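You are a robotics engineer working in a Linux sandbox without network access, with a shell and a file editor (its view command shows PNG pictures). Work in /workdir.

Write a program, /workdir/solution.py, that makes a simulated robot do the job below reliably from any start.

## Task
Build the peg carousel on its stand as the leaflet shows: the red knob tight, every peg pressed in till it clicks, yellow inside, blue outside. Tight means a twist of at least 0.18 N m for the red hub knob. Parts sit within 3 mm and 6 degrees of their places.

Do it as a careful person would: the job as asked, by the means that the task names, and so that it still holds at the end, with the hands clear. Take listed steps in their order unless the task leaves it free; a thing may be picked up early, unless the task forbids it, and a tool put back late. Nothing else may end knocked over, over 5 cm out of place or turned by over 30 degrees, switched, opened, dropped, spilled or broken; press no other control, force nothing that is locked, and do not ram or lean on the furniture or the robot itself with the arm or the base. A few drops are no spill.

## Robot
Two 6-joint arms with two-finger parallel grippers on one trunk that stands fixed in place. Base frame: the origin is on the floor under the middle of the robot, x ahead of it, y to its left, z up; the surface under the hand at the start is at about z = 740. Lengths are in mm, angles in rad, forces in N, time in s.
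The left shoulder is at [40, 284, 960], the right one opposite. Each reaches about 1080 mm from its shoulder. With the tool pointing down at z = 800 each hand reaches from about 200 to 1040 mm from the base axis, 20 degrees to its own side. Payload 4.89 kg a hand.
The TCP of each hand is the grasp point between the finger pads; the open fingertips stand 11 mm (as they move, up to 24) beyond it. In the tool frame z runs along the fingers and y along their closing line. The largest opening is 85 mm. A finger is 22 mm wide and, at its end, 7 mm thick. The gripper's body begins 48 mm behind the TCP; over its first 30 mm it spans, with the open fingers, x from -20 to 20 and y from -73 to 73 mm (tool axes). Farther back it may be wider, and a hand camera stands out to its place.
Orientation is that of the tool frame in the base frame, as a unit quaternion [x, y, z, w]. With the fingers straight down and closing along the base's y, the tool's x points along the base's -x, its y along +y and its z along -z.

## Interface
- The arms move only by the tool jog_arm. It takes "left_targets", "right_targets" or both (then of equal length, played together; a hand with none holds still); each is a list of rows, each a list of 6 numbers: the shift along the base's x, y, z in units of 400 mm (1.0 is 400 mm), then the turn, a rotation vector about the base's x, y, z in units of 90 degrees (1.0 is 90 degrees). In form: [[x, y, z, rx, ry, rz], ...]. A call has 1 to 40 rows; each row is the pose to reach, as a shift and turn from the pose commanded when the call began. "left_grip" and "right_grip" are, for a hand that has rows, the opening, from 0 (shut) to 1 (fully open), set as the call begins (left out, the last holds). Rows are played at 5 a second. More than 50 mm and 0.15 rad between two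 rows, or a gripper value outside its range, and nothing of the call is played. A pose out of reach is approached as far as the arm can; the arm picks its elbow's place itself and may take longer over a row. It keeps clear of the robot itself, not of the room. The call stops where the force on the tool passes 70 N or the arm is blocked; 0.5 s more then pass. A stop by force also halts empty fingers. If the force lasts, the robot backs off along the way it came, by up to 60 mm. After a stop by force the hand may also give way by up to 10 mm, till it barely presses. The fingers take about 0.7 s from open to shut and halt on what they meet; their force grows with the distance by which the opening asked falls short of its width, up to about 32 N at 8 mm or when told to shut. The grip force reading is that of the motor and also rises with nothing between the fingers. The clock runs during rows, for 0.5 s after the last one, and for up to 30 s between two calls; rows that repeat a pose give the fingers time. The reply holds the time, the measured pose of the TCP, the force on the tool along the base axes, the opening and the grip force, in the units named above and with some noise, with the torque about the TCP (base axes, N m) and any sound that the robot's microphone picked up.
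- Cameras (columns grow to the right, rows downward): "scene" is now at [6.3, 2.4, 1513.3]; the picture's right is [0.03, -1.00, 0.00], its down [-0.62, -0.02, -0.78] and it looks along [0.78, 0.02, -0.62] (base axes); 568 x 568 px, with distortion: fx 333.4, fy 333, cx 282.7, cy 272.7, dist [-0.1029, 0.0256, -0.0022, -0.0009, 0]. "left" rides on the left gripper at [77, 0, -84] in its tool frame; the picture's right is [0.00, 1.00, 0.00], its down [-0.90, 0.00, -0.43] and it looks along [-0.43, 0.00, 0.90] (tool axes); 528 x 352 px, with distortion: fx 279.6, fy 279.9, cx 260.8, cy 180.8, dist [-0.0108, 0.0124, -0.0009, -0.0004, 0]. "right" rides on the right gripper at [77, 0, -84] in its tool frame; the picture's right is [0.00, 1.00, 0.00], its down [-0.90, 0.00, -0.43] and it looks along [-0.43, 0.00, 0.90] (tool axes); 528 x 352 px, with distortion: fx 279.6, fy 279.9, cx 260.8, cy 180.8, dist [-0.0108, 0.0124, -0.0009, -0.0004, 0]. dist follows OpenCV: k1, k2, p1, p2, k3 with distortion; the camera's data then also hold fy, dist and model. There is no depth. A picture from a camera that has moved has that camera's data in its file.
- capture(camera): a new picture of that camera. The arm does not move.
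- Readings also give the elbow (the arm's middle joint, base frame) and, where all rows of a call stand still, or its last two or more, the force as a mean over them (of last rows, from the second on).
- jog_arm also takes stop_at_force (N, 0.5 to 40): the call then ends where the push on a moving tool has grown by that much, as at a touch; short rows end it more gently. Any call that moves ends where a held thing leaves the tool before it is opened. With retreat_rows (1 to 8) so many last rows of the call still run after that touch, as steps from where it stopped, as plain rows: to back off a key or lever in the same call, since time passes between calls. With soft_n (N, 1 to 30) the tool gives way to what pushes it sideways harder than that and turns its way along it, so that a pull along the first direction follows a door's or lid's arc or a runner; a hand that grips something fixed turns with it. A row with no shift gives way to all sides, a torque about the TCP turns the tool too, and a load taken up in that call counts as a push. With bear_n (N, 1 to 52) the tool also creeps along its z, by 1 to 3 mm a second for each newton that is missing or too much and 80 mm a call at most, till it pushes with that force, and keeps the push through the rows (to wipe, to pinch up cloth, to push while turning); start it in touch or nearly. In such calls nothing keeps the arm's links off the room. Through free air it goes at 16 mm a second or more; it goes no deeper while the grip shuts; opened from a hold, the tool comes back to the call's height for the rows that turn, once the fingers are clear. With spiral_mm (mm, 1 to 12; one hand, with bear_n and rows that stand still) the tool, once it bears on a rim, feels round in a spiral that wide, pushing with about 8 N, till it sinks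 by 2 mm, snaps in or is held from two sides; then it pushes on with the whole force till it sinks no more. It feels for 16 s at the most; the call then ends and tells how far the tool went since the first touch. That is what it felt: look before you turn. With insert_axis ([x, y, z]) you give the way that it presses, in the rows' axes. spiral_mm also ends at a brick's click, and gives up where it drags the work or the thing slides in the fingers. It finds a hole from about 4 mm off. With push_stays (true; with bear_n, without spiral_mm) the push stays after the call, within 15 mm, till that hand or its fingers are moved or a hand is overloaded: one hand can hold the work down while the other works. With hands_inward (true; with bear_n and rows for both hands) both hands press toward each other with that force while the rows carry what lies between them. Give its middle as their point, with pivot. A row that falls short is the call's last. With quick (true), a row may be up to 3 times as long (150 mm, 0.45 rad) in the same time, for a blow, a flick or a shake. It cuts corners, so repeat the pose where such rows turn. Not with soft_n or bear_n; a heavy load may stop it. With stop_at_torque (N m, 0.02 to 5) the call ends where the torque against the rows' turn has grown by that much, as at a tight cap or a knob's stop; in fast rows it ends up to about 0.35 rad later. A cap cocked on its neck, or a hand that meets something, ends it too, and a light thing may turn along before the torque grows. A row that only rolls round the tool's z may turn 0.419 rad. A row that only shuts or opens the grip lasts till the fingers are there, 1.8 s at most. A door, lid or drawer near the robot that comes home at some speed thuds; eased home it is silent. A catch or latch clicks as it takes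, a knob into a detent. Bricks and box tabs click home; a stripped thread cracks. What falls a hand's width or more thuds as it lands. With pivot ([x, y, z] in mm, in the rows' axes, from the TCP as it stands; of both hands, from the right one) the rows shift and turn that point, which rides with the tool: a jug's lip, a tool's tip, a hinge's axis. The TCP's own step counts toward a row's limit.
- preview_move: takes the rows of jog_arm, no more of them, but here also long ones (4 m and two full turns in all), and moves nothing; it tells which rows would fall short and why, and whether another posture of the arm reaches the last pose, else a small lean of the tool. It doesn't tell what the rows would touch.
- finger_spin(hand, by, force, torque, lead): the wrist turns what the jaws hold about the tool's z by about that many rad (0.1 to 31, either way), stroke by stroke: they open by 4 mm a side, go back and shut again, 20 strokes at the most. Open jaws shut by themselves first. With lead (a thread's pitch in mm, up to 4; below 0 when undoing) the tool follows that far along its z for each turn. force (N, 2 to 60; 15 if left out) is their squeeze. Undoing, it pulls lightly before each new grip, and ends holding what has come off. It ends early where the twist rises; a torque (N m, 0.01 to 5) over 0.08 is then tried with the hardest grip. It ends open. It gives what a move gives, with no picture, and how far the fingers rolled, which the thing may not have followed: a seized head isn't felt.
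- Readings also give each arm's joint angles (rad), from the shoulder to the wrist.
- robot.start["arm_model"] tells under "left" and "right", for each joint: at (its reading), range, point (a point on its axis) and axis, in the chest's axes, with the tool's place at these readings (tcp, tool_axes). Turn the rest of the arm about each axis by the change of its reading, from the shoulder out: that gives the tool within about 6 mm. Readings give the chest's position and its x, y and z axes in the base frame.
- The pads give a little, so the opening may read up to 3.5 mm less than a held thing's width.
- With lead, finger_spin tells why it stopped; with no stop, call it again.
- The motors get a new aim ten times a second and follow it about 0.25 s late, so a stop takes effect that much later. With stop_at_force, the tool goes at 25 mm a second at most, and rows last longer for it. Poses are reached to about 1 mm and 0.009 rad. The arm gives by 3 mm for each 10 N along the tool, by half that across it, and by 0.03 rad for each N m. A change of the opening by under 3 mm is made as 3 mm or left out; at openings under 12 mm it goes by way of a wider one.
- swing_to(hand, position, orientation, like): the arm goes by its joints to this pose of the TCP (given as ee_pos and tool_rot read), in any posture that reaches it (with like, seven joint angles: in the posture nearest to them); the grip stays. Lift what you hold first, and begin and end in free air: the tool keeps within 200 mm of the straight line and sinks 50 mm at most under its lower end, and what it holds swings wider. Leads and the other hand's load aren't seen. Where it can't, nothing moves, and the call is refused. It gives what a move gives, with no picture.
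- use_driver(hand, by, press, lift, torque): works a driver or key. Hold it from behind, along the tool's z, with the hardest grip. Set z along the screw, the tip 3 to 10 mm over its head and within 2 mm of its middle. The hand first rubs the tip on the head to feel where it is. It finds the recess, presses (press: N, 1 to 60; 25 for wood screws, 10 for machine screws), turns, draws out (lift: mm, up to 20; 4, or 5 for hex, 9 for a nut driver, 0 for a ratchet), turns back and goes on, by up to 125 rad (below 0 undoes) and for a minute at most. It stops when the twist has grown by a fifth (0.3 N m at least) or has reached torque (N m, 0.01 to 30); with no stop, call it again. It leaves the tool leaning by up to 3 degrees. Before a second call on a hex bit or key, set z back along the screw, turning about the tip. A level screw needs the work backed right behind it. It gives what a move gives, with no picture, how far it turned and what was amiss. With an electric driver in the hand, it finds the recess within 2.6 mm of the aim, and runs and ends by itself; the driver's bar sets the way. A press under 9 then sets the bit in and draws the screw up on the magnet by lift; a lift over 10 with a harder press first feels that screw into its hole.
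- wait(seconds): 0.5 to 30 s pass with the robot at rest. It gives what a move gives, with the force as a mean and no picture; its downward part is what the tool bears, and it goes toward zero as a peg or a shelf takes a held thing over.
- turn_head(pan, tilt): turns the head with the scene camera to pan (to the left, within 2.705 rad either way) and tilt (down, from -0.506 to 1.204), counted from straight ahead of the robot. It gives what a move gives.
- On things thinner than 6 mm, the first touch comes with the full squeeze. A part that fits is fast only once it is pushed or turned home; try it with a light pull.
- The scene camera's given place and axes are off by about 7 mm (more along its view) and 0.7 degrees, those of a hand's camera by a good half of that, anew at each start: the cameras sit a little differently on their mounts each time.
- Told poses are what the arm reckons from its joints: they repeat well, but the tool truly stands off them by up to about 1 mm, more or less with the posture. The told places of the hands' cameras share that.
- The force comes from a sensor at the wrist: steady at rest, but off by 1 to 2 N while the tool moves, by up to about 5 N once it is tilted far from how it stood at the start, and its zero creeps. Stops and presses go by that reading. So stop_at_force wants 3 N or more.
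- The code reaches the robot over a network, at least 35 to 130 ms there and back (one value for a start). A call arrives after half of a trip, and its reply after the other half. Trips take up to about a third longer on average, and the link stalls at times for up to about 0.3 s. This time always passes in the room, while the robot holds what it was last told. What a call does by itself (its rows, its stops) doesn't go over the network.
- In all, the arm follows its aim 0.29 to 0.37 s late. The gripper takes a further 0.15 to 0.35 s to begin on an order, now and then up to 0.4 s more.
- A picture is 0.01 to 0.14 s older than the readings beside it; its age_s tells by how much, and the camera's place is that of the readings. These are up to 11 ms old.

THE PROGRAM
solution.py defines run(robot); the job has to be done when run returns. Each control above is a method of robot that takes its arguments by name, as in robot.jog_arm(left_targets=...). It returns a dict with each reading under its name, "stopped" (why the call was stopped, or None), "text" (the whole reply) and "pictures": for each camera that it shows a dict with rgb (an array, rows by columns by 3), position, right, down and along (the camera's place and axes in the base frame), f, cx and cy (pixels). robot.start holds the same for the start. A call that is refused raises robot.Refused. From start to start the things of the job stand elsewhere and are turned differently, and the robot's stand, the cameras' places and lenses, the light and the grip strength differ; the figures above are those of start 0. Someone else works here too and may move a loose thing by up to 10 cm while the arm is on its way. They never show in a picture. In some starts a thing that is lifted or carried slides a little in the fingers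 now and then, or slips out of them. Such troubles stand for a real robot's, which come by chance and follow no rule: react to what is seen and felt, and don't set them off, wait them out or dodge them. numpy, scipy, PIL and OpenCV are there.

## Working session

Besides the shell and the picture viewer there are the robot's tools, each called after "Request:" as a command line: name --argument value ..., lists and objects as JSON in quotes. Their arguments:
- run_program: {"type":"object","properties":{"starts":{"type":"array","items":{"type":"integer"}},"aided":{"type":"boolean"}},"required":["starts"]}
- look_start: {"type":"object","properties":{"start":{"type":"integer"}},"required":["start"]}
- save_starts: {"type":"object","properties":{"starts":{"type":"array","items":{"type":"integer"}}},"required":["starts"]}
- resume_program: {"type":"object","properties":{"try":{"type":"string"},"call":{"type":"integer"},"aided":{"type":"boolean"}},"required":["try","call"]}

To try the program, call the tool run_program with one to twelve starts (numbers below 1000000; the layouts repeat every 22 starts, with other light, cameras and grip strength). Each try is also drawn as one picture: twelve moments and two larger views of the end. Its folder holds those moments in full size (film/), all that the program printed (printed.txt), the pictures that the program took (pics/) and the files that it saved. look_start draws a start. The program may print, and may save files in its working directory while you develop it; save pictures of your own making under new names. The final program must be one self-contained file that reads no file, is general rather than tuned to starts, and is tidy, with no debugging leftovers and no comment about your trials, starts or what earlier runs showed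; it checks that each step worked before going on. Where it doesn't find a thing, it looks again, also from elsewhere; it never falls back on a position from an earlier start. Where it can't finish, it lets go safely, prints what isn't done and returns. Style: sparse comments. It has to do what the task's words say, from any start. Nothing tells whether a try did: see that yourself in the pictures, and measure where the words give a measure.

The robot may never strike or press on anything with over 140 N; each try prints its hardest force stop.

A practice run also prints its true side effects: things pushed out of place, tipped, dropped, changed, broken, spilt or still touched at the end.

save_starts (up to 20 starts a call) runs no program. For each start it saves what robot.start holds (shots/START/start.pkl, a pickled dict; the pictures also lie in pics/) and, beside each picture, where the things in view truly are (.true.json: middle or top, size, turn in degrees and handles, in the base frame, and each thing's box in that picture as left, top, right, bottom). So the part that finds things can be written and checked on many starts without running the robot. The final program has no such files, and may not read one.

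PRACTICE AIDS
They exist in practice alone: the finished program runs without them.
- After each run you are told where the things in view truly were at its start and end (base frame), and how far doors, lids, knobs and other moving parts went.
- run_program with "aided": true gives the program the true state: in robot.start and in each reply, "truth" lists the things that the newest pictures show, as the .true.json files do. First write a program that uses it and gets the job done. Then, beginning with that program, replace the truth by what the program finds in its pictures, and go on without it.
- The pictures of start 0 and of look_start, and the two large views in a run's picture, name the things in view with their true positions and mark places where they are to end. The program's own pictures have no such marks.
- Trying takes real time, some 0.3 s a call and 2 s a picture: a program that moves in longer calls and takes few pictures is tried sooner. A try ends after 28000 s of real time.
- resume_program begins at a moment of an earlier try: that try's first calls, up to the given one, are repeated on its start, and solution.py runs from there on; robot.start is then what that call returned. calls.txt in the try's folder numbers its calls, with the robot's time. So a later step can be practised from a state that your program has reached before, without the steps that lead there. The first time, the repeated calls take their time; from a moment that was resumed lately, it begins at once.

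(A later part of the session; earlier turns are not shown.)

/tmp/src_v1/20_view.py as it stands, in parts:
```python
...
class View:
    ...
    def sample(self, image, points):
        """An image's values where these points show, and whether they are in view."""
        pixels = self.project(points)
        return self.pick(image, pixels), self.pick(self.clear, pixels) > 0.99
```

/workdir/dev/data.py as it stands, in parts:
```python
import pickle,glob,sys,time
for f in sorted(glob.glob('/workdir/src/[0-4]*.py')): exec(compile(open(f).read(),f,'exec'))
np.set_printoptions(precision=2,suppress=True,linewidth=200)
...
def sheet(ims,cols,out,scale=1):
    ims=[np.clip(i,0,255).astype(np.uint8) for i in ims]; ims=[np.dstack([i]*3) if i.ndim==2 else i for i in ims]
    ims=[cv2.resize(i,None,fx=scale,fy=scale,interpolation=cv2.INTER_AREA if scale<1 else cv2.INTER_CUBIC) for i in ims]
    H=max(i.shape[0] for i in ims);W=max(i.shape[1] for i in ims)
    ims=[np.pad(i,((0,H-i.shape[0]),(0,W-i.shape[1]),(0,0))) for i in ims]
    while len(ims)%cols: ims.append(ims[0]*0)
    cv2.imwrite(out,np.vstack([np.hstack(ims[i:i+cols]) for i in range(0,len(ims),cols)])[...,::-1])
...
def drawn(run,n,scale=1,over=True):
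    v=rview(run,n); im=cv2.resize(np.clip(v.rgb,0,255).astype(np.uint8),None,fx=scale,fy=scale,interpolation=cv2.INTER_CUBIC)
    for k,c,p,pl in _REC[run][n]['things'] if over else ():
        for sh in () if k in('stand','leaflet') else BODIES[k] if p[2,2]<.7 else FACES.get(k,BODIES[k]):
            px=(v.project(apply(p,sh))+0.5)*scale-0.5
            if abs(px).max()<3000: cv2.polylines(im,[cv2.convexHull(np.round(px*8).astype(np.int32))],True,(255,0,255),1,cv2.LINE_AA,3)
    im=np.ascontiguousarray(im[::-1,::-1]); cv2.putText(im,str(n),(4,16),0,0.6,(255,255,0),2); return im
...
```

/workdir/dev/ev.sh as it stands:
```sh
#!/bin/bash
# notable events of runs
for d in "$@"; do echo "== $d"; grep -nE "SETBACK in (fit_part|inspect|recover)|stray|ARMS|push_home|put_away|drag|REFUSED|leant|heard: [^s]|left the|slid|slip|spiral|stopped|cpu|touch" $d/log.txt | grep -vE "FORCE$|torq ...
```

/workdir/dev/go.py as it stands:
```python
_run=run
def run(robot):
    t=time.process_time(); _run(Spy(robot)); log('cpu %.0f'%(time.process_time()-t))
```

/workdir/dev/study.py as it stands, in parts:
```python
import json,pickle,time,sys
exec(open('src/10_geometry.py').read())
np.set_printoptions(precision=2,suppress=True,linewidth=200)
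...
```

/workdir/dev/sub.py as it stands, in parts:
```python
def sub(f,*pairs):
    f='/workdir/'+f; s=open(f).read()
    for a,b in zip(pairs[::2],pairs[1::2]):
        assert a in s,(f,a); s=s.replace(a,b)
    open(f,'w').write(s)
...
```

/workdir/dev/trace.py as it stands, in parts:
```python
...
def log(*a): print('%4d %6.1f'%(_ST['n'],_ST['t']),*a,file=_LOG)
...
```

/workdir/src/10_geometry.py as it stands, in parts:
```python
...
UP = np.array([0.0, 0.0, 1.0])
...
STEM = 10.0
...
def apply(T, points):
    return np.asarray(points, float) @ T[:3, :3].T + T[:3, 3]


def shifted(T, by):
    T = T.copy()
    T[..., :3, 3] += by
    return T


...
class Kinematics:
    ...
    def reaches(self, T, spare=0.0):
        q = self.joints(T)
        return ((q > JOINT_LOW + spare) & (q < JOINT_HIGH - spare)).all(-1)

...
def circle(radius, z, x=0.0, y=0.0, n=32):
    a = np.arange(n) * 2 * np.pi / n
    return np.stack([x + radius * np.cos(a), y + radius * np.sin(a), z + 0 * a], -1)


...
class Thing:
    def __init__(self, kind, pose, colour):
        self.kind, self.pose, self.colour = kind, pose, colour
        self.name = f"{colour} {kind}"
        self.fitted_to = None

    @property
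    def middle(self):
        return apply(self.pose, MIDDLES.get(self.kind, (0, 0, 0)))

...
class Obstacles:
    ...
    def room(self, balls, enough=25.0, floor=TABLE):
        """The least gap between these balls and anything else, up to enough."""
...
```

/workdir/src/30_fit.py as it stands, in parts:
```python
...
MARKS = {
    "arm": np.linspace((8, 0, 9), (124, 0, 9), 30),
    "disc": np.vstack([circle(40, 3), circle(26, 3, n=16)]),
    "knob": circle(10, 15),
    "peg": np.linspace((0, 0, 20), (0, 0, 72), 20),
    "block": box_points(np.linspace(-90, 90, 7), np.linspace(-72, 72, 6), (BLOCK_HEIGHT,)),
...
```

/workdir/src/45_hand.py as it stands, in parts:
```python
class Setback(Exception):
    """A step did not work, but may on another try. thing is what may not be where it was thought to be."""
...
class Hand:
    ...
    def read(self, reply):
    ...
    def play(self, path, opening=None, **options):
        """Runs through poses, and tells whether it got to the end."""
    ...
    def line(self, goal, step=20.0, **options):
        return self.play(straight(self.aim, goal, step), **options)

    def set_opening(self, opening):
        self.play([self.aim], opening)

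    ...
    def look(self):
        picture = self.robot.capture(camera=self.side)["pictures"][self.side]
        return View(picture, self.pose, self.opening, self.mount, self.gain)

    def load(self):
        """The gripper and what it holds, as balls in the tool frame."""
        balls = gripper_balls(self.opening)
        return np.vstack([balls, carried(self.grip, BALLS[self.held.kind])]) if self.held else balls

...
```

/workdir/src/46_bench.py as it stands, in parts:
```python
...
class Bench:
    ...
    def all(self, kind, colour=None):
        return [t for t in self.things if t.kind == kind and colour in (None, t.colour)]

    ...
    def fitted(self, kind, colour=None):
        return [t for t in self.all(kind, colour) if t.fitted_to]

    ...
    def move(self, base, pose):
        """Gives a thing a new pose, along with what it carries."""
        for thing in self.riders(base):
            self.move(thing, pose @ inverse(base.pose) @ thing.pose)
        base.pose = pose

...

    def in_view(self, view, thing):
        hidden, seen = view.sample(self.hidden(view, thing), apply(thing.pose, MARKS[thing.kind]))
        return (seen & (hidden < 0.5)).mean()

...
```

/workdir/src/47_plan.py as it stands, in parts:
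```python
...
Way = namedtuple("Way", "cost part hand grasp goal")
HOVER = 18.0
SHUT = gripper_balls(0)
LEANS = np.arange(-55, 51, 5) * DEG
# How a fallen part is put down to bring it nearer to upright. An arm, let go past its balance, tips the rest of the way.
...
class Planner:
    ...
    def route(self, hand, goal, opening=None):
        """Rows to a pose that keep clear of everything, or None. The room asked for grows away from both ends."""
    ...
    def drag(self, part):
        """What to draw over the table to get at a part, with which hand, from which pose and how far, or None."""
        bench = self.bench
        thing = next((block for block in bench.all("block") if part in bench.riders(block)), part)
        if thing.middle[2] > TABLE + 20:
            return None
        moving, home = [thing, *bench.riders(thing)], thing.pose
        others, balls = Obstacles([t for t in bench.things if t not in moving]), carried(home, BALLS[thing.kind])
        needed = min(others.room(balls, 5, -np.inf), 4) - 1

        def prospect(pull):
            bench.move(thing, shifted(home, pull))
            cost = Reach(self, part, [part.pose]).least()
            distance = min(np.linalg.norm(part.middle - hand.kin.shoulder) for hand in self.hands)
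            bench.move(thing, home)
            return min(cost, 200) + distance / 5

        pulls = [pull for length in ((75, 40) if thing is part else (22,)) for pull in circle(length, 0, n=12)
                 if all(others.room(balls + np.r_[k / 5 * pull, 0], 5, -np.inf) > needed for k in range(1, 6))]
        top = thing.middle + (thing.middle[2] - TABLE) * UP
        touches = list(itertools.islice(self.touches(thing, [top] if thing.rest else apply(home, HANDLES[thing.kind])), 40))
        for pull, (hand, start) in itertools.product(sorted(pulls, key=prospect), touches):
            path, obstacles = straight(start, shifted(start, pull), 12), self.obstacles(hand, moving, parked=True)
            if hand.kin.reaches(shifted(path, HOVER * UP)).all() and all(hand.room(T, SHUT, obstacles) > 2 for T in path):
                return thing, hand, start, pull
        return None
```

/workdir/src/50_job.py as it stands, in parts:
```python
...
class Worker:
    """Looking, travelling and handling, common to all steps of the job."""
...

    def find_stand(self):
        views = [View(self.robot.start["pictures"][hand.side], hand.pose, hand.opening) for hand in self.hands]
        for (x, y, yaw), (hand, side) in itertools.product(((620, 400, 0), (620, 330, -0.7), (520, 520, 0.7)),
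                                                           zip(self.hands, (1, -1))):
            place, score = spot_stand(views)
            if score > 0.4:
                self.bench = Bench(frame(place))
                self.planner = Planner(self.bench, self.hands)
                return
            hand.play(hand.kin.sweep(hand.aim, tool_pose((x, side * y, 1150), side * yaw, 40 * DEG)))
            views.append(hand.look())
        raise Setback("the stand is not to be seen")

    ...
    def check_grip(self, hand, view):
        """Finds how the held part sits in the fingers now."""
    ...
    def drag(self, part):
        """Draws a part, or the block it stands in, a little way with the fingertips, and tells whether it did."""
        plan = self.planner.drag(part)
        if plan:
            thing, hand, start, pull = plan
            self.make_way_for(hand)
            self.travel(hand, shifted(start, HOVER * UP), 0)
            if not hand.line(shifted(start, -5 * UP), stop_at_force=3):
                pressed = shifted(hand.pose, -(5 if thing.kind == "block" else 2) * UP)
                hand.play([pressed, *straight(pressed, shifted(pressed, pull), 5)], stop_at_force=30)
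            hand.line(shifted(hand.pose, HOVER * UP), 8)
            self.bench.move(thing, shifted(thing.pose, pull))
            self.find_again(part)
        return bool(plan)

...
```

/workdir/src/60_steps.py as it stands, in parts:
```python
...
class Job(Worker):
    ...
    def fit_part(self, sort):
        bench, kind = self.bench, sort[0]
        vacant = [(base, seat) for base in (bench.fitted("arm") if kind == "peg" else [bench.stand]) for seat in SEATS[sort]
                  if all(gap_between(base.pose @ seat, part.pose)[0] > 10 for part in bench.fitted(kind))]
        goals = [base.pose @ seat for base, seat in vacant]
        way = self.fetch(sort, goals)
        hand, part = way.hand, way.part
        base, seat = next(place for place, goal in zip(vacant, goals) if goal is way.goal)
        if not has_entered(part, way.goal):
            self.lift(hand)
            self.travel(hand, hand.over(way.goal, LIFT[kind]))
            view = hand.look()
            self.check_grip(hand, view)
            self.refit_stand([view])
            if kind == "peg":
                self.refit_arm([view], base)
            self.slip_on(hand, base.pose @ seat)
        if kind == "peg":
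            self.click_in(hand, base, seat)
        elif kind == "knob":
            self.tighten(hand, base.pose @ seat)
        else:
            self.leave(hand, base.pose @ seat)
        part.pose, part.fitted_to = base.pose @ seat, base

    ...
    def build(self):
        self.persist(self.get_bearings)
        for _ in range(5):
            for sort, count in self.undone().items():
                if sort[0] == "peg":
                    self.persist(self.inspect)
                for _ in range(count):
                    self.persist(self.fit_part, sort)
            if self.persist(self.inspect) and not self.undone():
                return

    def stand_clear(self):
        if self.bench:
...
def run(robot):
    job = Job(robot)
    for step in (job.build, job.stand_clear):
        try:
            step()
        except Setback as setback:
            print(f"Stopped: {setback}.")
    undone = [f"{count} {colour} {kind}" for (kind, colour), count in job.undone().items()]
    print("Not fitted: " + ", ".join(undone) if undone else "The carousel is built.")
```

View /tmp/a.png

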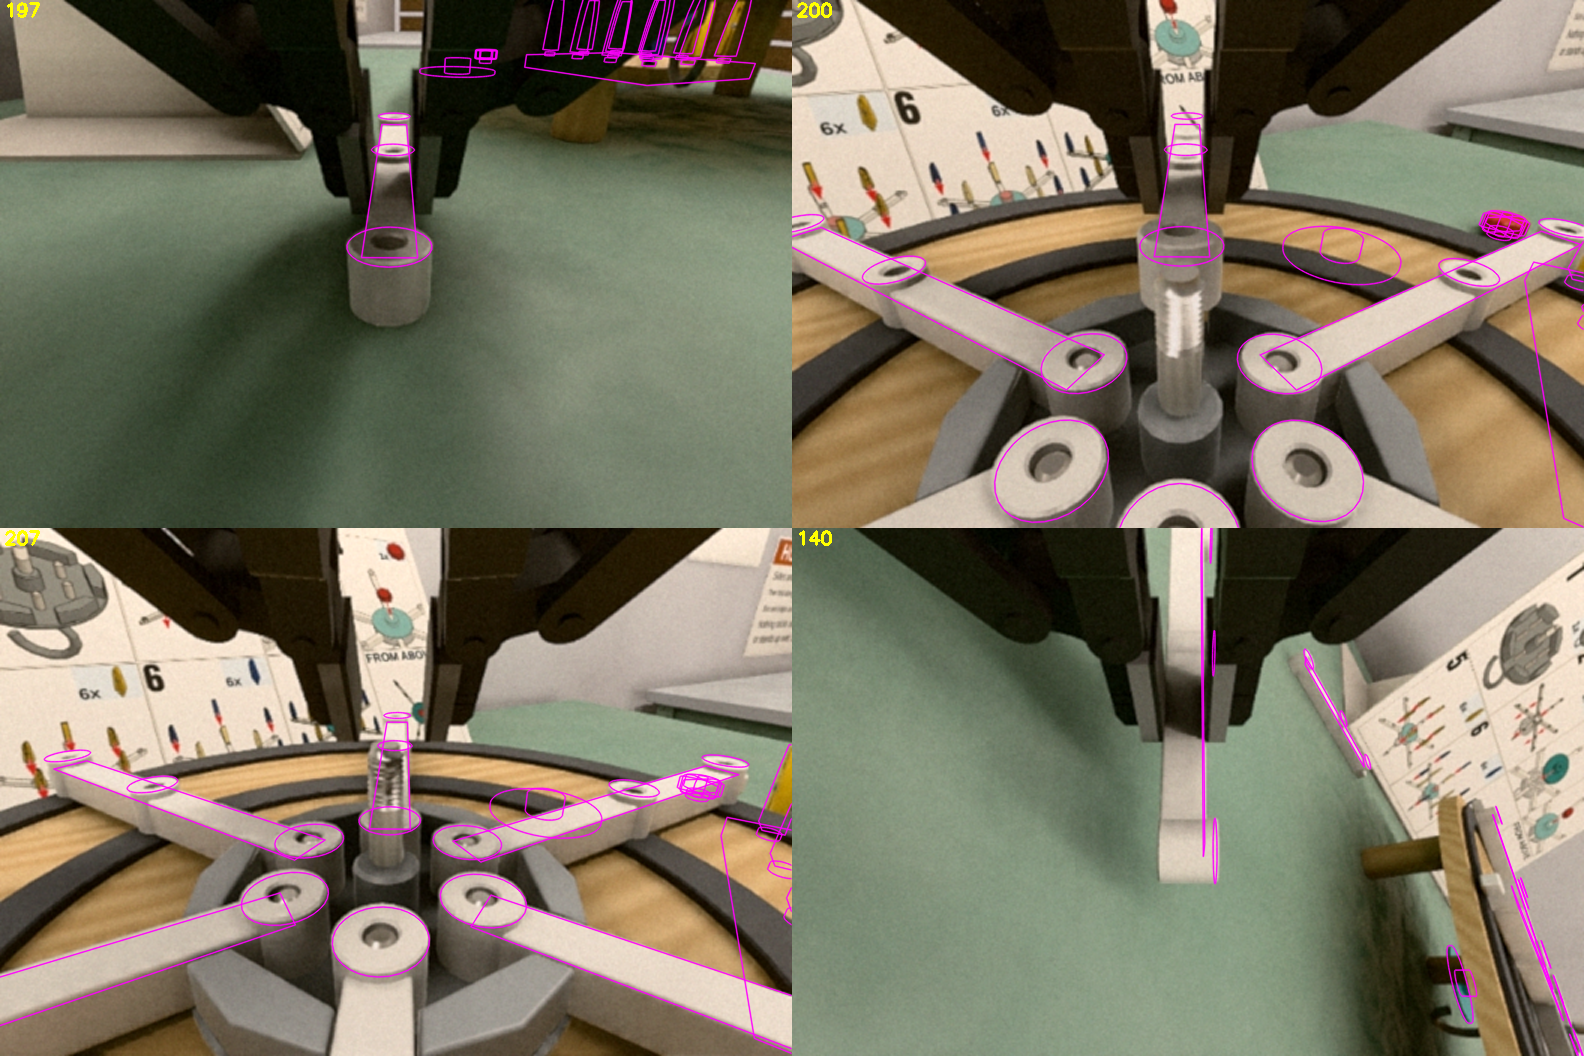

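```bash
cd /workdir && sed -n 890,945p runs/013_start7/log.txt | grep -v "look " | cut -c1-220; echo; sed -n 862,888p runs/013_start7/log.txt | grep -v "look " | cut -c1-220; echo; sed -n 712,738p runs/013_start5/log.txt | grep -v "look " | cut -c1-220
```

```text
 567 1094.0 drag 
 568 1100.3     jog_ l 22 {'left_grip': 0.0} p [725.6, -183.8, 836.8] F [1.0, -0.5, 0.4] o 0.0 
 569 1101.5     jog_ l 3 {'left_grip': 0.0} p [727.8, -186.5, 795.7] F [1.4, -1.0, 0.6] o 0.0 
 570 1103.1     jog_ l 2 {'stop_at_force': 3} p [728.0, -186.3, 779.7] F [0.6, -0.5, 1.5] o 0.0 stopped in row 2 (left hand): FORCE
 571 1105.0     jog_ l 6 {'stop_at_force': 30} p [717.0, -205.3, 779.7] F [0.8, 2.8, 9.6] o 0.0 
 572 1106.2     jog_ l 3  p [716.6, -205.5, 797.5] F [1.3, -1.6, -0.2] o 0.0 
 572 1106.2 search 
 573 1111.3     jog_ l 22  p [714.4, 365.0, 1112.3] F [1.7, -0.2, -0.2] o 0.0 
 574 1115.2     jog_ l 16  p [399.9, 559.4, 1100.6] F [1.4, -0.2, 0.6] o 0.0 
 575 1120.1     jog_ r 21 {'right_grip': 1.0} p [754.7, -146.0, 962.6] F [-0.4, -0.8, 0.1] o 85.3 
 576 1120.1    notice loose {'arm': 0, 'disc': 0, 'knob': 0, 'peg': 1}
 576 1120.1 pick right blue peg rest 0 [ 774.24 -131.05  746.01] rpy[  0.2  -0.2 -53.9] lean 45
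 577 1125.1     jog_ r 19 {'right_grip': 0.28} p [804.4, -173.0, 857.4] F [-0.9, 0.6, -0.4] o 24.1 
 578 1125.1    fit peg share 1.00 moved [-1.71 -0.03  0.01] rpy[ 0.  0. -0.]
 579 1126.0     jog_ r 1  p [803.0, -170.5, 857.4] F [-0.5, 0.7, -0.8] o 24.1 
 580 1129.0     jog_ r 3 {'stop_at_force': 6} p [778.8, -137.5, 814.6] F [-0.8, 0.0, -1.1] o 24.1 
 581 1130.5     jog_ r 1 {'right_grip': 0.0} p [778.8, -137.5, 814.6] F [-0.5, 0.5, -1.0] o 11.9 
 582 1130.5    fit peg share 0.96 moved [ 0.   -0.13  0.  ] rpy[ 0.  0. -0.]
 583 1132.0     jog_ r 1 {'stop_at_force': 20} p [779.1, -137.6, 834.3] F [-0.8, 0.6, -1.0] o 11.9 
 584 1137.1     jog_ r 22  p [862.9, -98.6, 1000.4] F [-0.6, 0.0, 0.4] o 11.9 
 585 1142.2     jog_ r 22  p [960.6, -3.9, 922.5] F [0.8, 1.8, -1.7] o 11.9 
 586 1142.2 check_grip 
 586 1142.2    fit peg share 0.00 moved [0. 0. 0.] rpy[0. 0. 0.]
 586 1142.2    fit peg share 0.00 moved [0. 0. 0.] rpy[0. 0. 0.]
 586 1142.2    fit_pose share 1.00 moved [0.43 0.08 0.  ] rpy[ 0.  0. -0.] 
 586 1142.2    fit arm share 0.24 moved [-0.   -0.06  0.  ] rpy[0.  0.  1.9]
 586 1142.2 slip_on [969.87  -8.26 834.97] rpy[  0.    0.  153.7]
 587 1143.1     jog_ r 1  p [960.6, -4.1, 916.4] F [0.6, 1.9, -1.9] o 11.9 
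 588 1144.4     jog_ r 2 {'stop_at_force': 5} p [961.7, -4.6, 911.7] F [1.0, 1.5, -3.6] o 11.9 stopped in row 2 (right hand): FORCE
 588 1144.4    lower HEIGHT 8.2
 589 1161.8     jog_ r 2 {'bear_n': 6, 'spiral_mm': 3, 'insert_axis': [0, 0, -1]} p [962.7, -4.0, 908.4] F [-1.7, -1.0, 4.3] o 11.9 the right tool went since the first touch: [1.4, 0.5, -1.5]
 590 1162.7     jog_ r 1  p [962.9, -4.0, 908.4] F [-1.6, -1.0, 4.8] o 11.9 
 591 1163.5     jog_ r 1  p [962.8, -4.0, 908.4] F [-2.0, -0.8, 8.0] o 11.9 
 592 1164.4     jog_ r 1  p [962.7, -3.9, 908.2] F [-2.7, -1.4, 11.5] o 11.9 
 593 1165.2     jog_ r 1  p [962.6, -3.9, 904.3] F [-2.9, -1.6, 9.0] o 11.9 heard: snap
 594 1166.1     jog_ r 1  p [962.5, -3.9, 904.3] F [-3.1, -1.8, 13.0] o 11.9 
 595 1166.9     jog_ r 1  p [962.7, -3.8, 904.3] F [-2.1, -1.1, 3.6] o 11.9 
 595 1166.9 straighten 
 596 1167.8     jog_ r 1 {'stop_at_force': 15} p [962.7, -3.9, 904.3] F [-2.2, -1.0, 4.4] o 11.9 
 597 1169.4     jog_ r 1 {'right_grip': 0.28} p [962.7, -3.9, 904.3] F [0.5, 1.9, -1.4] o 23.8 
 598 1171.1     jog_ r 5  p [925.3, 16.2, 941.5] F [0.9, 2.0, -1.9] o 23.8 
 598 1171.1 inspect 
 599 1177.0     jog_ r 22  p [560.5, -570.5, 1131.4] F [0.8, -0.3, 0.3] o 23.8 
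 600 1179.3     jog_ r 8  p [400.9, -559.5, 1097.6] F [0.4, -0.2, 0.1] o 23.8 
 601 1184.5     jog_ l 22 {'left_grip': 1.0} p [838.7, 115.5, 1002.7] F [1.7, 0.2, 0.5] o 85.3 
 602 1185.5     jog_ l 2 {'left_grip': 1.0} p [838.4, 104.0, 997.1] F [1.4, -0.6, 1.0] o 85.3 
 604 1189.0     jog_ l 13 {'left_grip': 1.0} p [791.5, 79.2, 997.1] F [1.1, -0.2, 0.6] o 85.3 
 606 1192.4     jog_ l 13 {'left_grip': 1.0} p [803.2, 27.2, 997.4] F [0.1, -0.5, -0.2] o 85.3 
 607 1192.4    fit_pose share 0.99 moved [-0.24 -0.31  0.  ] rpy[ 0.  0. -0.] 

 549 1054.6    fit peg share 1.00 moved [-0.17 -0.08  0.  ] rpy[-0.  0. -0.]
 550 1056.1     jog_ l 1 {'stop_at_force': 20} p [765.4, -308.7, 835.5] F [0.0, 0.0, -0.4] o 11.9 
 551 1061.3     jog_ l 22  p [944.0, 145.2, 1069.5] F [1.0, -0.2, 0.6] o 11.9 
 552 1063.3     jog_ l 7  p [953.8, 142.6, 924.8] F [0.9, 0.4, 0.5] o 11.9 
 553 1063.3 check_grip 
 553 1063.3    fit peg share 0.81 moved [ 0.22 -0.1  -0.  ] rpy[ 0.  0. -0.]
 553 1063.3    fit_pose share 1.00 moved [-0.22 -0.16  0.  ] rpy[ 0.  0. -0.] 
 553 1063.3    fit arm share 0.86 moved [0.04 0.02 0.  ] rpy[0.  0.  0.7]
 553 1063.3 slip_on [958.27 148.01 834.97] rpy[ 0.   0.  34.6]
 554 1064.3     jog_ l 1  p [952.2, 143.3, 918.6] F [0.8, 0.6, -0.2] o 11.9 
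 555 1065.6     jog_ l 2 {'stop_at_force': 5} p [953.2, 143.7, 914.0] F [1.0, 0.5, 1.1] o 11.9 stopped in row 2 (left hand): FORCE
 555 1065.6    lower HEIGHT 8.3
 556 1082.9     jog_ l 2 {'bear_n': 6, 'spiral_mm': 3, 'insert_axis': [0, 0, -1]} p [951.8, 144.9, 910.5] F [-3.9, 1.4, 7.1] o 11.9 the left tool went since the first touch: [-1.1, 1.2, -3.6]
 557 1083.7     jog_ l 1  p [951.8, 144.2, 910.4] F [-3.4, 0.1, 6.4] o 11.9 
 558 1084.6     jog_ l 1  p [951.5, 144.3, 910.4] F [-3.3, -0.6, 10.0] o 11.9 
 559 1085.4     jog_ l 1  p [951.6, 144.3, 910.3] F [-4.0, -0.5, 13.0] o 11.9 
 560 1086.3     jog_ l 1  p [951.6, 144.2, 909.9] F [-4.6, 0.0, 15.9] o 11.9 
 561 1087.1     jog_ l 1  p [951.6, 144.1, 909.2] F [-4.9, 0.2, 18.9] o 11.9 
 562 1088.0     jog_ l 1  p [951.6, 144.0, 908.7] F [-5.4, 0.5, 21.6] o 11.9 
 563 1088.8     jog_ l 1  p [952.3, 144.5, 905.0] F [-3.5, 2.0, 19.7] o 11.9 heard: snap
 564 1089.7     jog_ l 1  p [952.5, 144.1, 905.0] F [-2.9, 0.3, 4.8] o 11.9 
 564 1089.7 straighten 
 565 1090.7     jog_ l 2 {'stop_at_force': 15} p [953.9, 141.8, 905.0] F [-4.2, 1.8, 5.7] o 11.9 
 566 1092.4     jog_ l 1 {'left_grip': 0.28} p [953.8, 141.8, 905.1] F [1.0, 0.7, 0.4] o 23.8 
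 567 1094.0     jog_ l 5  p [934.4, 128.0, 943.5] F [0.9, 0.5, 0.4] o 23.8 

 459  941.7    fit peg share 0.98 moved [0.02 0.06 0.  ] rpy[ 0.  0. -0.]
 460  943.3     jog_ l 1 {'stop_at_force': 20} p [771.1, -216.7, 835.6] F [1.1, 0.4, 0.7] o 11.9 
 461  948.5     jog_ l 22  p [948.1, 140.0, 927.6] F [0.4, 2.1, 0.4] o 11.9 
 462  949.6     jog_ l 2  p [947.7, 139.9, 924.5] F [1.2, 1.7, 0.8] o 11.9 
 463  949.6 check_grip 
 463  949.6    fit peg share 0.89 moved [-0.22  0.33 -0.  ] rpy[-0.  0.  0.]
 463  949.6    fit_pose share 0.96 moved [0.24 0.16 0.  ] rpy[ 0.  0. -0.] 
 463  949.6    fit arm share 0.47 moved [-0.06 -0.01  0.  ] rpy[ 0.   0.  -1.2]
 463  949.6 slip_on [954.11 138.31 834.82] rpy[  0.   0. 164.]
 464  950.7     jog_ l 1  p [947.8, 139.8, 918.5] F [0.6, 1.5, 1.2] o 11.9 
 465  952.0     jog_ l 2 {'stop_at_force': 5} p [948.0, 139.7, 915.6] F [0.9, 1.5, 2.1] o 11.9 stopped in row 2 (left hand): FORCE
 465  952.0    lower HEIGHT 10.0
 466  969.5     jog_ l 2 {'bear_n': 6, 'spiral_mm': 3, 'insert_axis': [0, 0, -1]} p [948.9, 139.2, 913.2] F [-0.1, -0.2, 5.4] o 11.9 the left tool went since the first touch: [1.4, -0.4, -2.4]
 467  970.4     jog_ l 1  p [949.0, 139.2, 913.2] F [-0.3, -0.4, 5.5] o 11.9 
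 468  971.4     jog_ l 1  p [949.1, 139.2, 913.0] F [-0.5, -0.3, 9.8] o 11.9 
 469  972.3     jog_ l 1  p [948.9, 139.4, 912.9] F [0.2, -1.4, 12.9] o 11.9 
 470  973.2     jog_ l 1  p [948.8, 139.2, 910.4] F [0.3, -1.3, 13.2] o 11.9 
 471  974.2     jog_ l 1  p [948.7, 139.3, 910.3] F [-0.2, -1.6, 16.4] o 11.9 
 472  975.1     jog_ l 1  p [948.7, 139.2, 909.9] F [-1.7, -0.3, 20.4] o 11.9 
 473  976.0     jog_ l 1  p [948.6, 139.3, 909.6] F [-1.2, -0.9, 22.9] o 11.9 
 474  977.0     jog_ l 1  p [948.6, 139.1, 909.2] F [-2.5, 0.2, 26.0] o 11.9 
 475  977.9     jog_ l 1  p [948.7, 138.8, 904.9] F [-0.9, -0.8, 23.4] o 11.9 heard: snap
 476  978.9     jog_ l 1  p [948.7, 138.8, 904.9] F [-0.5, -0.1, 6.3] o 11.9 
 476  978.9 straighten 
 477  979.8     jog_ l 1 {'stop_at_force': 15} p [948.8, 138.7, 904.9] F [-0.5, -0.3, 6.0] o 11.9 
 478  981.6     jog_ l 1 {'left_grip': 0.28} p [948.8, 138.7, 904.9] F [0.7, 2.3, 0.6] o 23.5 
```

```bash
cd /workdir && python3 - <<'E'
exec(open('/workdir/dev/data.py').read())
sheet([drawn('013_start7',586,1.5),drawn('013_start7',553,1.5),drawn('013_start5',463,1.5),drawn('013_start3',488,1.5)],2,'/tmp/a.png')
E
grep -B6 -A3 "spiral" runs/013_start3/log.txt | cut -c1-170
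```

```text
 488  918.5    fit_pose share 0.98 moved [0.18 0.58 0.  ] rpy[0. 0. 0.] 
 488  918.5    fit arm share 0.28 moved [ 0.01 -0.02  0.  ] rpy[0.  0.  4.2]
 488  918.5 slip_on [961.33  46.12 834.75] rpy[   0.     0.  -152.1]
 489  919.5     jog_ r 1  p [955.5, 43.5, 918.1] F [-0.6, -1.2, -1.2] o 12.1 
 490  920.7     jog_ r 2 {'stop_at_force': 5} p [955.3, 44.2, 913.4] F [0.1, -0.5, -1.0] o 12.1 stopped in row 2 (right hand): FORCE
 490  920.7    lower HEIGHT 8.4
 491  938.0     jog_ r 2 {'bear_n': 6, 'spiral_mm': 3, 'insert_axis': [0, 0, -1]} p [957.9, 42.2, 910.1] F [0.5, 2.5, 4.2] o 12.1 the right tool went since the first touc
 492  938.8     jog_ r 1  p [958.0, 42.0, 910.1] F [0.9, 3.4, 4.0] o 12.1 
 493  939.7     jog_ r 1  p [958.0, 42.1, 910.1] F [-0.6, 1.8, 7.2] o 12.1 
 494  940.6     jog_ r 1  p [957.9, 41.8, 910.1] F [-0.4, 2.6, 10.4] o 12.1 
```

View /tmp/a.png

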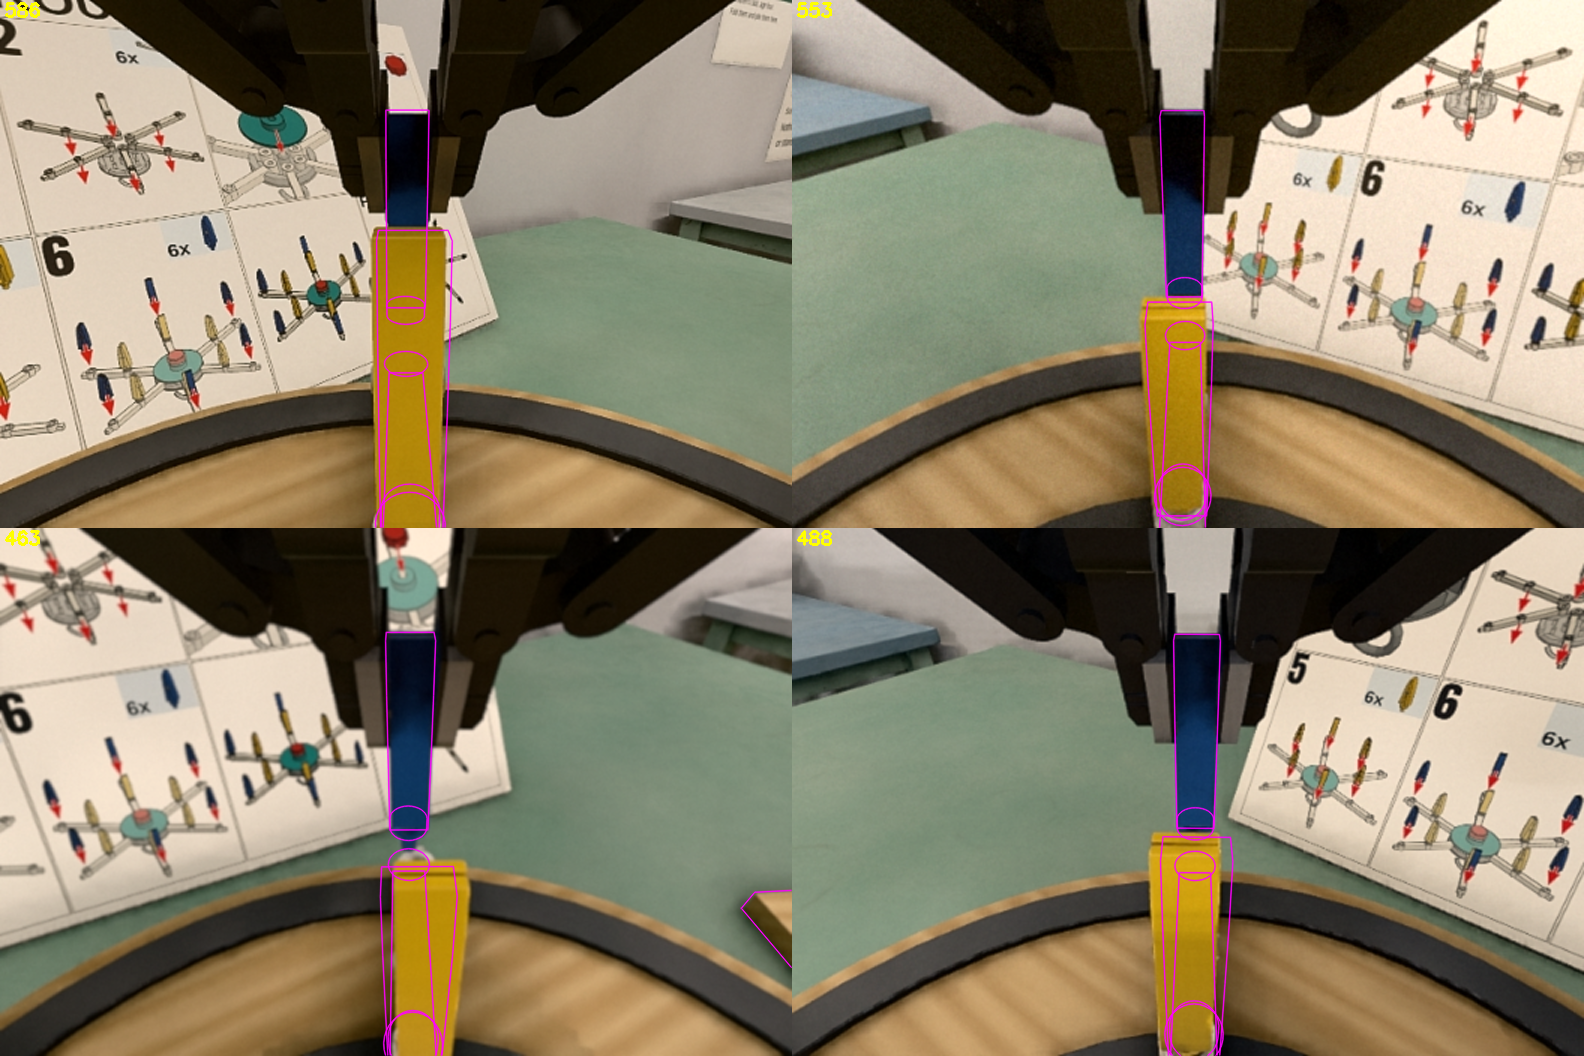

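```bash
cd /workdir && cp -r src /tmp/src_v2 && cat dev/sub.py && python3 - <<'E'
exec(open('/workdir/dev/sub.py').read())
import re
def rep(f,a,b):
    s=open('/workdir/src/'+f).read(); assert s.count(a)==1,(f,a,s.count(a)); open('/workdir/src/'+f,'w').write(s.replace(a,b))
rep('60_steps.py','''            view = hand.look()
            self.check_grip(hand, view)
''','''            view = hand.look()
            if kind == "peg" and bench.in_view(view, base, circle(7, STEM) + seat[:3, 3]) < 0.7:
                view = self.look_aside(hand) or view
            self.check_grip(hand, view)
''')
rep('46_bench.py','''    def in_view(self, view, thing):
        hidden, seen = view.sample(self.hidden(view, thing), apply(thing.pose, MARKS[thing.kind]))
''','''    def in_view(self, view, thing, marks=None):
        marks = MARKS[thing.kind] if marks is None else marks
        hidden, seen = view.sample(self.hidden(view, thing), apply(thing.pose, marks))
''')
rep('50_job.py','''    def find_stand(self):
''','''    def look_aside(self, hand):
        """A view from a little to one side, or None if there is no room."""
        balls, obstacles = hand.load(), self.planner.obstacles(hand)
        for up, aside in itertools.product((0, 25), (22, -22)):
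            pose = shifted(hand.aim, aside * hand.aim[:3, 1] + up * UP)
            if hand.kin.reaches(pose) and hand.room(pose, balls, obstacles) > 4 and hand.line(pose, 12):
                return hand.look()
        return None

    def find_stand(self):
''')
rep('60_steps.py','''        for _ in range(5):
            for sort, count''','''        for _ in range(12):
            for sort, count''')
rep('60_steps.py','''and not self.undone():
                return
''','''and not self.undone():
                return
        raise Setback("an arm stays crooked in its slot")
''')
rep('60_steps.py','''    job = Job(robot)
    for step in (job.build, job.stand_clear):
        try:
            step()
        except Setback as setback:
            print(f"Stopped: {setback}.")
    undone = [f"{count} {colour} {kind}" for (kind, colour), count in job.undone().items()]
    print("Not fitted: " + ", ".join(undone) if undone else "The carousel is built.")
''','''    job, faults = Job(robot), []
    for step in (job.build, job.stand_clear):
        try:
            step()
        except Setback as setback:
            faults.append(str(setback))
    faults += [f"{count} x {colour} {kind} not fitted" for (kind, colour), count in job.undone().items()]
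    print(f"Not done: {'; '.join(faults)}." if faults else "The carousel is built.")
''')
rep('47_plan.py','''        pulls = [pull for length in ((75, 40) if thing is part else (22,)) for pull in circle(length, 0, n=12)
                 if all(others.room(balls + np.r_[k / 5 * pull, 0], 5, -np.inf) > needed for k in range(1, 6))]
''','''        def allowed(pull):
            if thing is not part and np.linalg.norm(thing.dragged + pull) > BLOCK_LEEWAY:
                return False
            return all(others.room(balls + np.r_[k / 5 * pull, 0], 5, -np.inf) > needed for k in range(1, 6))

        lengths = (75, 40) if thing is part else (22, 15)
        pulls = [pull for length in lengths for pull in circle(length, 0, n=12) if allowed(pull)]
''')
rep('47_plan.py','''HOVER = 18.0
''','''HOVER = 18.0
BLOCK_LEEWAY = 38.0
''')
rep('10_geometry.py','''        self.fitted_to = None
''','''        self.fitted_to = None
        self.dragged = np.zeros(3)
''')
rep('50_job.py','''            self.bench.move(thing, shifted(thing.pose, pull))
''','''            self.bench.move(thing, shifted(thing.pose, pull))
            thing.dragged += pull
''')
E
cat > dev/drop.py <<'E'

# practice only: lets parts fall on purpose, to exercise the recovery
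import os
_DROP=dict(arm=0.5,disc=1.0,knob=1.0,peg=0.5); _RNG=None; _DONE=set()
def truth_near(p,r=130):
    for e in _ST['r'].get('truth',[]) if 'r' in _ST else []:
        if np.linalg.norm(np.array(e.get('centre',(0,0,0)))[:2]-p[:2])<r: yield e
_tr=Worker.travel
def _travel(s,hand,goal,opening=None):
    global _RNG
    if _RNG is None: _RNG=np.random.default_rng(int(abs(s.bench.stand.middle[1])*1000))
    part=hand.held; key=part and (part.name,len(s.bench.fitted(part.kind,part.colour)))
    if part and key not in _DONE and goal[2,3]>850:
        _DONE.add(key)
        if _RNG.random()<_DROP[part.kind]:
            path=s.planner.route(hand,goal); k=int(_RNG.integers(1,9) if _RNG.random()<0.6 else _RNG.integers(1,max(2,len(path)-3))); k=min(k,len(path)-3)
            hand.play(path[:k]); hand.play(path[k:k+3],hand.opening+12); hand.play([hand.aim]*2); hand.set_opening(0)
            log('INJECT',part.name,'at',part.middle); raise Setback('injected')
    return _tr(s,hand,goal,opening)
Worker.travel=_travel
_cap=Hand.look
def _look2(h):
    class R:
        def capture(s,**k): r=rb.capture(**k); _ST['truth']=r.get('truth',[]); return r
    rb=h.robot; h.robot=R()
    try: v=_cap(h)
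    finally: h.robot=rb
    _VIEWS[-1]['truth']=[{k:e.get(k) for k in('name','centre','yaw','tilt','size')} for e in _ST['truth']]
    return v
Hand.look=_look2
E
sed -i 's/|stray|/|stray|INJECT|/; s/|slid|slip|spiral/|slid|spiral/' dev/ev.sh
dev/mk.sh dev/trace.py dev/drop.py dev/go.py
```

```text
def sub(f,*pairs):
    f='/workdir/'+f; s=open(f).read()
    for a,b in zip(pairs[::2],pairs[1::2]):
        assert a in s,(f,a); s=s.replace(a,b)
    open(f,'w').write(s)
def between(f,a,b,new):
    f='/workdir/'+f; s=open(f).read(); i=s.index(a); j=s.index(b,i) if b else len(s); open(f,'w').write(s[:i]+new+s[j:])
1845 solution.py
```

Request:
run_program --starts '[4,6,10,11]' --aided true

```text
start 4: the program ran to its end; ended at 2034 s after 921 calls; force stops 0; side effects: none; picture: runs/014_start4/film.png
truly, at the start (base frame, mm): carousel arm middle [666.0, 363.0, 748.0], turned -60.0 degrees; carousel arm middle [738.0, 396.0, 748.0], turned -90.0 degrees; carousel arm middle [790.0, 421.0, 748.0], turned -85.0 degrees; carousel arm middle [835.0, 415.0, 748.0], turned -79.0 degrees; carousel arm middle [878.0, 406.0, 748.0], turned -83.0 degrees; carousel arm middle [916.0, 397.0, 748.0], turned -83.0 degrees; locking disc middle [983.0, -151.0, 748.0], turned -87.0 degrees; red hub knob middle [1074.0, -173.0, 749.0], turned -104.0 degrees; yellow swivel peg middle [706.0, -215.0, 784.0], turned -65.0 degrees; yellow swivel peg middle [827.0, -330.0, 784.0], turned -65.0 degrees; yellow swivel peg middle [837.0, -210.0, 784.0], turned -65.0 degrees; yellow swivel peg middle [751.0, -309.0, 784.0], turned -65.0 degrees; yellow swivel peg middle [760.0, -189.0, 784.0], turned -65.0 degrees; yellow swivel peg middle [881.0, -304.0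, 784.0], turned -65.0 degrees; blue swivel peg middle [783.0, -236.0, 784.0], turned -65.0 degrees; blue swivel peg middle [728.0, -262.0, 784.0], turned -65.0 degrees
truly, at the end (base frame, mm): carousel arm middle [912.0, 150.0, 837.0], turned 38.0 degrees; carousel arm middle [753.0, 130.0, 837.0], turned 158.0 degrees; carousel arm middle [764.0, 38.0, 837.0], turned -142.0 degrees; carousel arm middle [849.0, 1.0, 837.0], turned -83.0 degrees; carousel arm middle [827.0, 186.0, 837.0], turned 97.0 degrees; carousel arm middle [924.0, 58.0, 837.0], turned -22.0 degrees; locking disc middle [838.0, 94.0, 853.0], turned -88.0 degrees; red hub knob middle [838.0, 94.0, 870.0], turned 132.0 degrees; yellow swivel peg middle [827.0, 188.0, 873.0], turned -83.0 degrees; yellow swivel peg middle [926.0, 57.0, 873.0], turned -22.0 degrees; yellow swivel peg middle [751.0, 131.0, 873.0], turned -23.0 degrees; yellow swivel peg middle [762.0, 36.0, 873.0], turned 36.0 degrees; yellow swivel peg middle [760.0, -188.0, 784.0], turned -110.0 degrees; yellow swivel peg middle [849.0, -1.0, 873.0], turned -83.0 degrees; blue swivel peg middle [782.0, -236.0, 784.0], turned -65.0 degrees; blue swivel peg middle [728.0, -262.0, 784.0], turned -65.0 degrees
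solution.py:1757: UserWarning: Gimbal lock detected. Setting third angle to zero since it is not possible to uniquely determine all angles.
  if before: log(name,before(*a,**k))
Not done: the yellow peg is not where it was; 1 x yellow peg not fitted; 6 x blue peg not fitted.

start 6: the program ran to its end; ended at 543 s after 289 calls; force stops 0; side effects: none; picture: runs/014_start6/film.png
truly, at the start (base frame, mm): carousel arm middle [650.0, 196.0, 748.0], turned -76.0 degrees; carousel arm middle [750.0, 266.0, 748.0], turned -93.0 degrees; carousel arm middle [805.0, 290.0, 748.0], turned -88.0 degrees; carousel arm middle [852.0, 320.0, 748.0], turned -87.0 degrees; carousel arm middle [986.0, 289.0, 748.0], turned -83.0 degrees; carousel arm middle [898.0, 272.0, 748.0], turned -87.0 degrees; locking disc middle [1035.0, -210.0, 748.0], turned -117.0 degrees; red hub knob middle [1047.0, -341.0, 749.0], turned -105.0 degrees; yellow swivel peg middle [665.0, -251.0, 784.0], turned -80.0 degrees; yellow swivel peg middle [752.0, -394.0, 784.0], turned -80.0 degrees; yellow swivel peg middle [792.0, -281.0, 784.0], turned -80.0 degrees; yellow swivel peg middle [683.0, -353.0, 784.0], turned -80.0 degrees; yellow swivel peg middle [724.0, -240.0, 784.0], turned -80.0 degrees; yellow swivel peg middle [811.0, -383.0, 784.0], turned -80.0 degrees; blue swivel peg middle [733.0, -291.0, 784.0], turned -80.0 degrees; blue swivel peg middle [674.0, -302.0, 784.0], turned -80.0 degrees
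truly, at the end (base frame, mm): carousel arm middle [819.0, 103.0, 837.0], turned 92.0 degrees; carousel arm middle [741.0, 54.0, 837.0], turned 152.0 degrees; carousel arm middle [744.0, -39.0, 837.0], turned -148.0 degrees; carousel arm middle [901.0, 59.0, 837.0], turned 32.0 degrees; carousel arm middle [905.0, -33.0, 837.0], turned -28.0 degrees; carousel arm middle [826.0, -83.0, 837.0], turned -88.0 degrees; locking disc middle [824.0, 11.0, 853.0], turned -113.0 degrees; red hub knob middle [623.0, 160.0, 749.0], turned 127.0 degrees; yellow swivel peg middle [665.0, -251.0, 784.0], turned -80.0 degrees; yellow swivel peg middle [752.0, -394.0, 784.0], turned -80.0 degrees; yellow swivel peg middle [792.0, -281.0, 784.0], turned -80.0 degrees; yellow swivel peg middle [683.0, -353.0, 784.0], turned -80.0 degrees; yellow swivel peg middle [724.0, -240.0, 784.0], turned -80.0 degrees; yellow swivel peg middle [811.0, -383.0, 784.0], turned -80.0 degrees; blue swivel peg middle [733.0, -291.0, 784.0], turned -80.0 degrees; blue swivel peg middle [674.0, -302.0, 784.0], turned -80.0 degrees
Not done: the red knob is not where it was; 1 x red knob not fitted; 6 x yellow peg not fitted; 6 x blue peg not fitted.

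start 10: the program ran to its end; ended at 1297 s after 588 calls; force stops 0; side effects: pc knob on the floor; picture: runs/014_start10/film.png
truly, at the start (base frame, mm): carousel arm middle [715.0, 285.0, 748.0], turned -80.0 degrees; carousel arm middle [769.0, 300.0, 748.0], turned -86.0 degrees; carousel arm middle [804.0, 277.0, 748.0], turned -87.0 degrees; carousel arm middle [841.0, 386.0, 748.0], turned -80.0 degrees; carousel arm middle [900.0, 400.0, 748.0], turned -85.0 degrees; carousel arm middle [949.0, 321.0, 748.0], turned -88.0 degrees; locking disc middle [1078.0, -180.0, 748.0], turned -77.0 degrees; red hub knob middle [933.0, -258.0, 749.0], turned -75.0 degrees; yellow swivel peg middle [659.0, -154.0, 784.0], turned -77.0 degrees; yellow swivel peg middle [752.0, -293.0, 784.0], turned -77.0 degrees; yellow swivel peg middle [787.0, -178.0, 784.0], turned -77.0 degrees; yellow swivel peg middle [682.0, -255.0, 784.0], turned -77.0 degrees; yellow swivel peg middle [717.0, -141.0, 784.0], turned -77.0 degrees; yellow swivel peg middle [810.0, -279.0, 784.0], turned -77.0 degrees; blue swivel peg middle [729.0, -191.0, 784.0], turned -77.0 degrees; blue swivel peg middle [670.0, -205.0, 784.0], turned -77.0 degrees
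truly, at the end (base frame, mm): carousel arm middle [844.0, 153.0, 837.0], turned 93.0 degrees; carousel arm middle [932.0, 19.0, 837.0], turned -27.0 degrees; carousel arm middle [927.0, 111.0, 837.0], turned 33.0 degrees; carousel arm middle [770.0, 10.0, 837.0], turned -147.0 degrees; carousel arm middle [854.0, -32.0, 837.0], turned -87.0 degrees; carousel arm middle [766.0, 103.0, 837.0], turned 153.0 degrees; locking disc middle [848.0, 61.0, 853.0], turned -120.0 degrees; red hub knob middle [259.0, 23.0, 16.0], turned -120.0 degrees; yellow swivel peg middle [659.0, -154.0, 784.0], turned -77.0 degrees; yellow swivel peg middle [752.0, -293.0, 784.0], turned -77.0 degrees; yellow swivel peg middle [787.0, -178.0, 784.0], turned -77.0 degrees; yellow swivel peg middle [682.0, -255.0, 784.0], turned -77.0 degrees; yellow swivel peg middle [717.0, -141.0, 784.0], turned -77.0 degrees; yellow swivel peg middle [810.0, -279.0, 784.0], turned -77.0 degrees; blue swivel peg middle [729.0, -191.0, 784.0], turned -77.0 degrees; blue swivel peg middle [670.0, -205.0, 784.0], turned -77.0 degrees
Not done: no red knob can be found and reached; 1 x red knob not fitted; 6 x yellow peg not fitted; 6 x blue peg not fitted.

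start 11: the program ran to its end; ended at 1892 s after 824 calls; force stops 0; side effects: none; picture: runs/014_start11/film.png
truly, at the start (base frame, mm): carousel arm middle [671.0, 234.0, 748.0], turned -125.0 degrees; carousel arm middle [776.0, 277.0, 748.0], turned -86.0 degrees; carousel arm middle [814.0, 343.0, 748.0], turned -89.0 degrees; carousel arm middle [853.0, 276.0, 748.0], turned -91.0 degrees; carousel arm middle [900.0, 335.0, 748.0], turned -85.0 degrees; carousel arm middle [946.0, 301.0, 748.0], turned -93.0 degrees; locking disc middle [1035.0, -219.0, 748.0], turned -83.0 degrees; red hub knob middle [956.0, -344.0, 749.0], turned -112.0 degrees; yellow swivel peg middle [652.0, -215.0, 784.0], turned -68.0 degrees; yellow swivel peg middle [767.0, -336.0, 784.0], turned -68.0 degrees; yellow swivel peg middle [783.0, -217.0, 784.0], turned -68.0 degrees; yellow swivel peg middle [691.0, -311.0, 784.0], turned -68.0 degrees; yellow swivel peg middle [707.0, -192.0, 784.0], turned -68.0 degrees; yellow swivel peg middle [822.0, -313.0, 784.0], turned -68.0 degrees; blue swivel peg middle [727.0, -240.0, 784.0], turned -68.0 degrees; blue swivel peg middle [672.0, -263.0, 784.0], turned -68.0 degrees
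truly, at the end (base frame, mm): carousel arm middle [831.0, 130.0, 837.0], turned 92.0 degrees; carousel arm middle [836.0, -56.0, 837.0], turned -89.0 degrees; carousel arm middle [754.0, -10.0, 837.0], turned -149.0 degrees; carousel arm middle [913.0, 86.0, 837.0], turned 32.0 degrees; locking disc middle [834.0, 37.0, 853.0], turned -77.0 degrees; yellow swivel peg middle [708.0, -192.0, 784.0], turned 158.0 degrees; yellow swivel peg middle [914.0, 87.0, 873.0], turned 31.0 degrees; yellow swivel peg middle [751.0, 82.0, 873.0], turned -29.0 degrees; yellow swivel peg middle [836.0, -58.0, 873.0], turned 91.0 degrees; blue swivel peg middle [727.0, -240.0, 784.0], turned -68.0 degrees; blue swivel peg middle [672.0, -263.0, 784.0], turned -68.0 degrees; blue swivel peg middle [763.0, -169.0, 784.0], turned -68.0 degrees
solution.py:1757: UserWarning: Gimbal lock detected. Setting third angle to zero since it is not possible to uniquely determine all angles.
  if before: log(name,before(*a,**k))
Not done: no yellow peg can be found and reached; 1 x yellow peg not fitted; 6 x blue peg not fitted.
```

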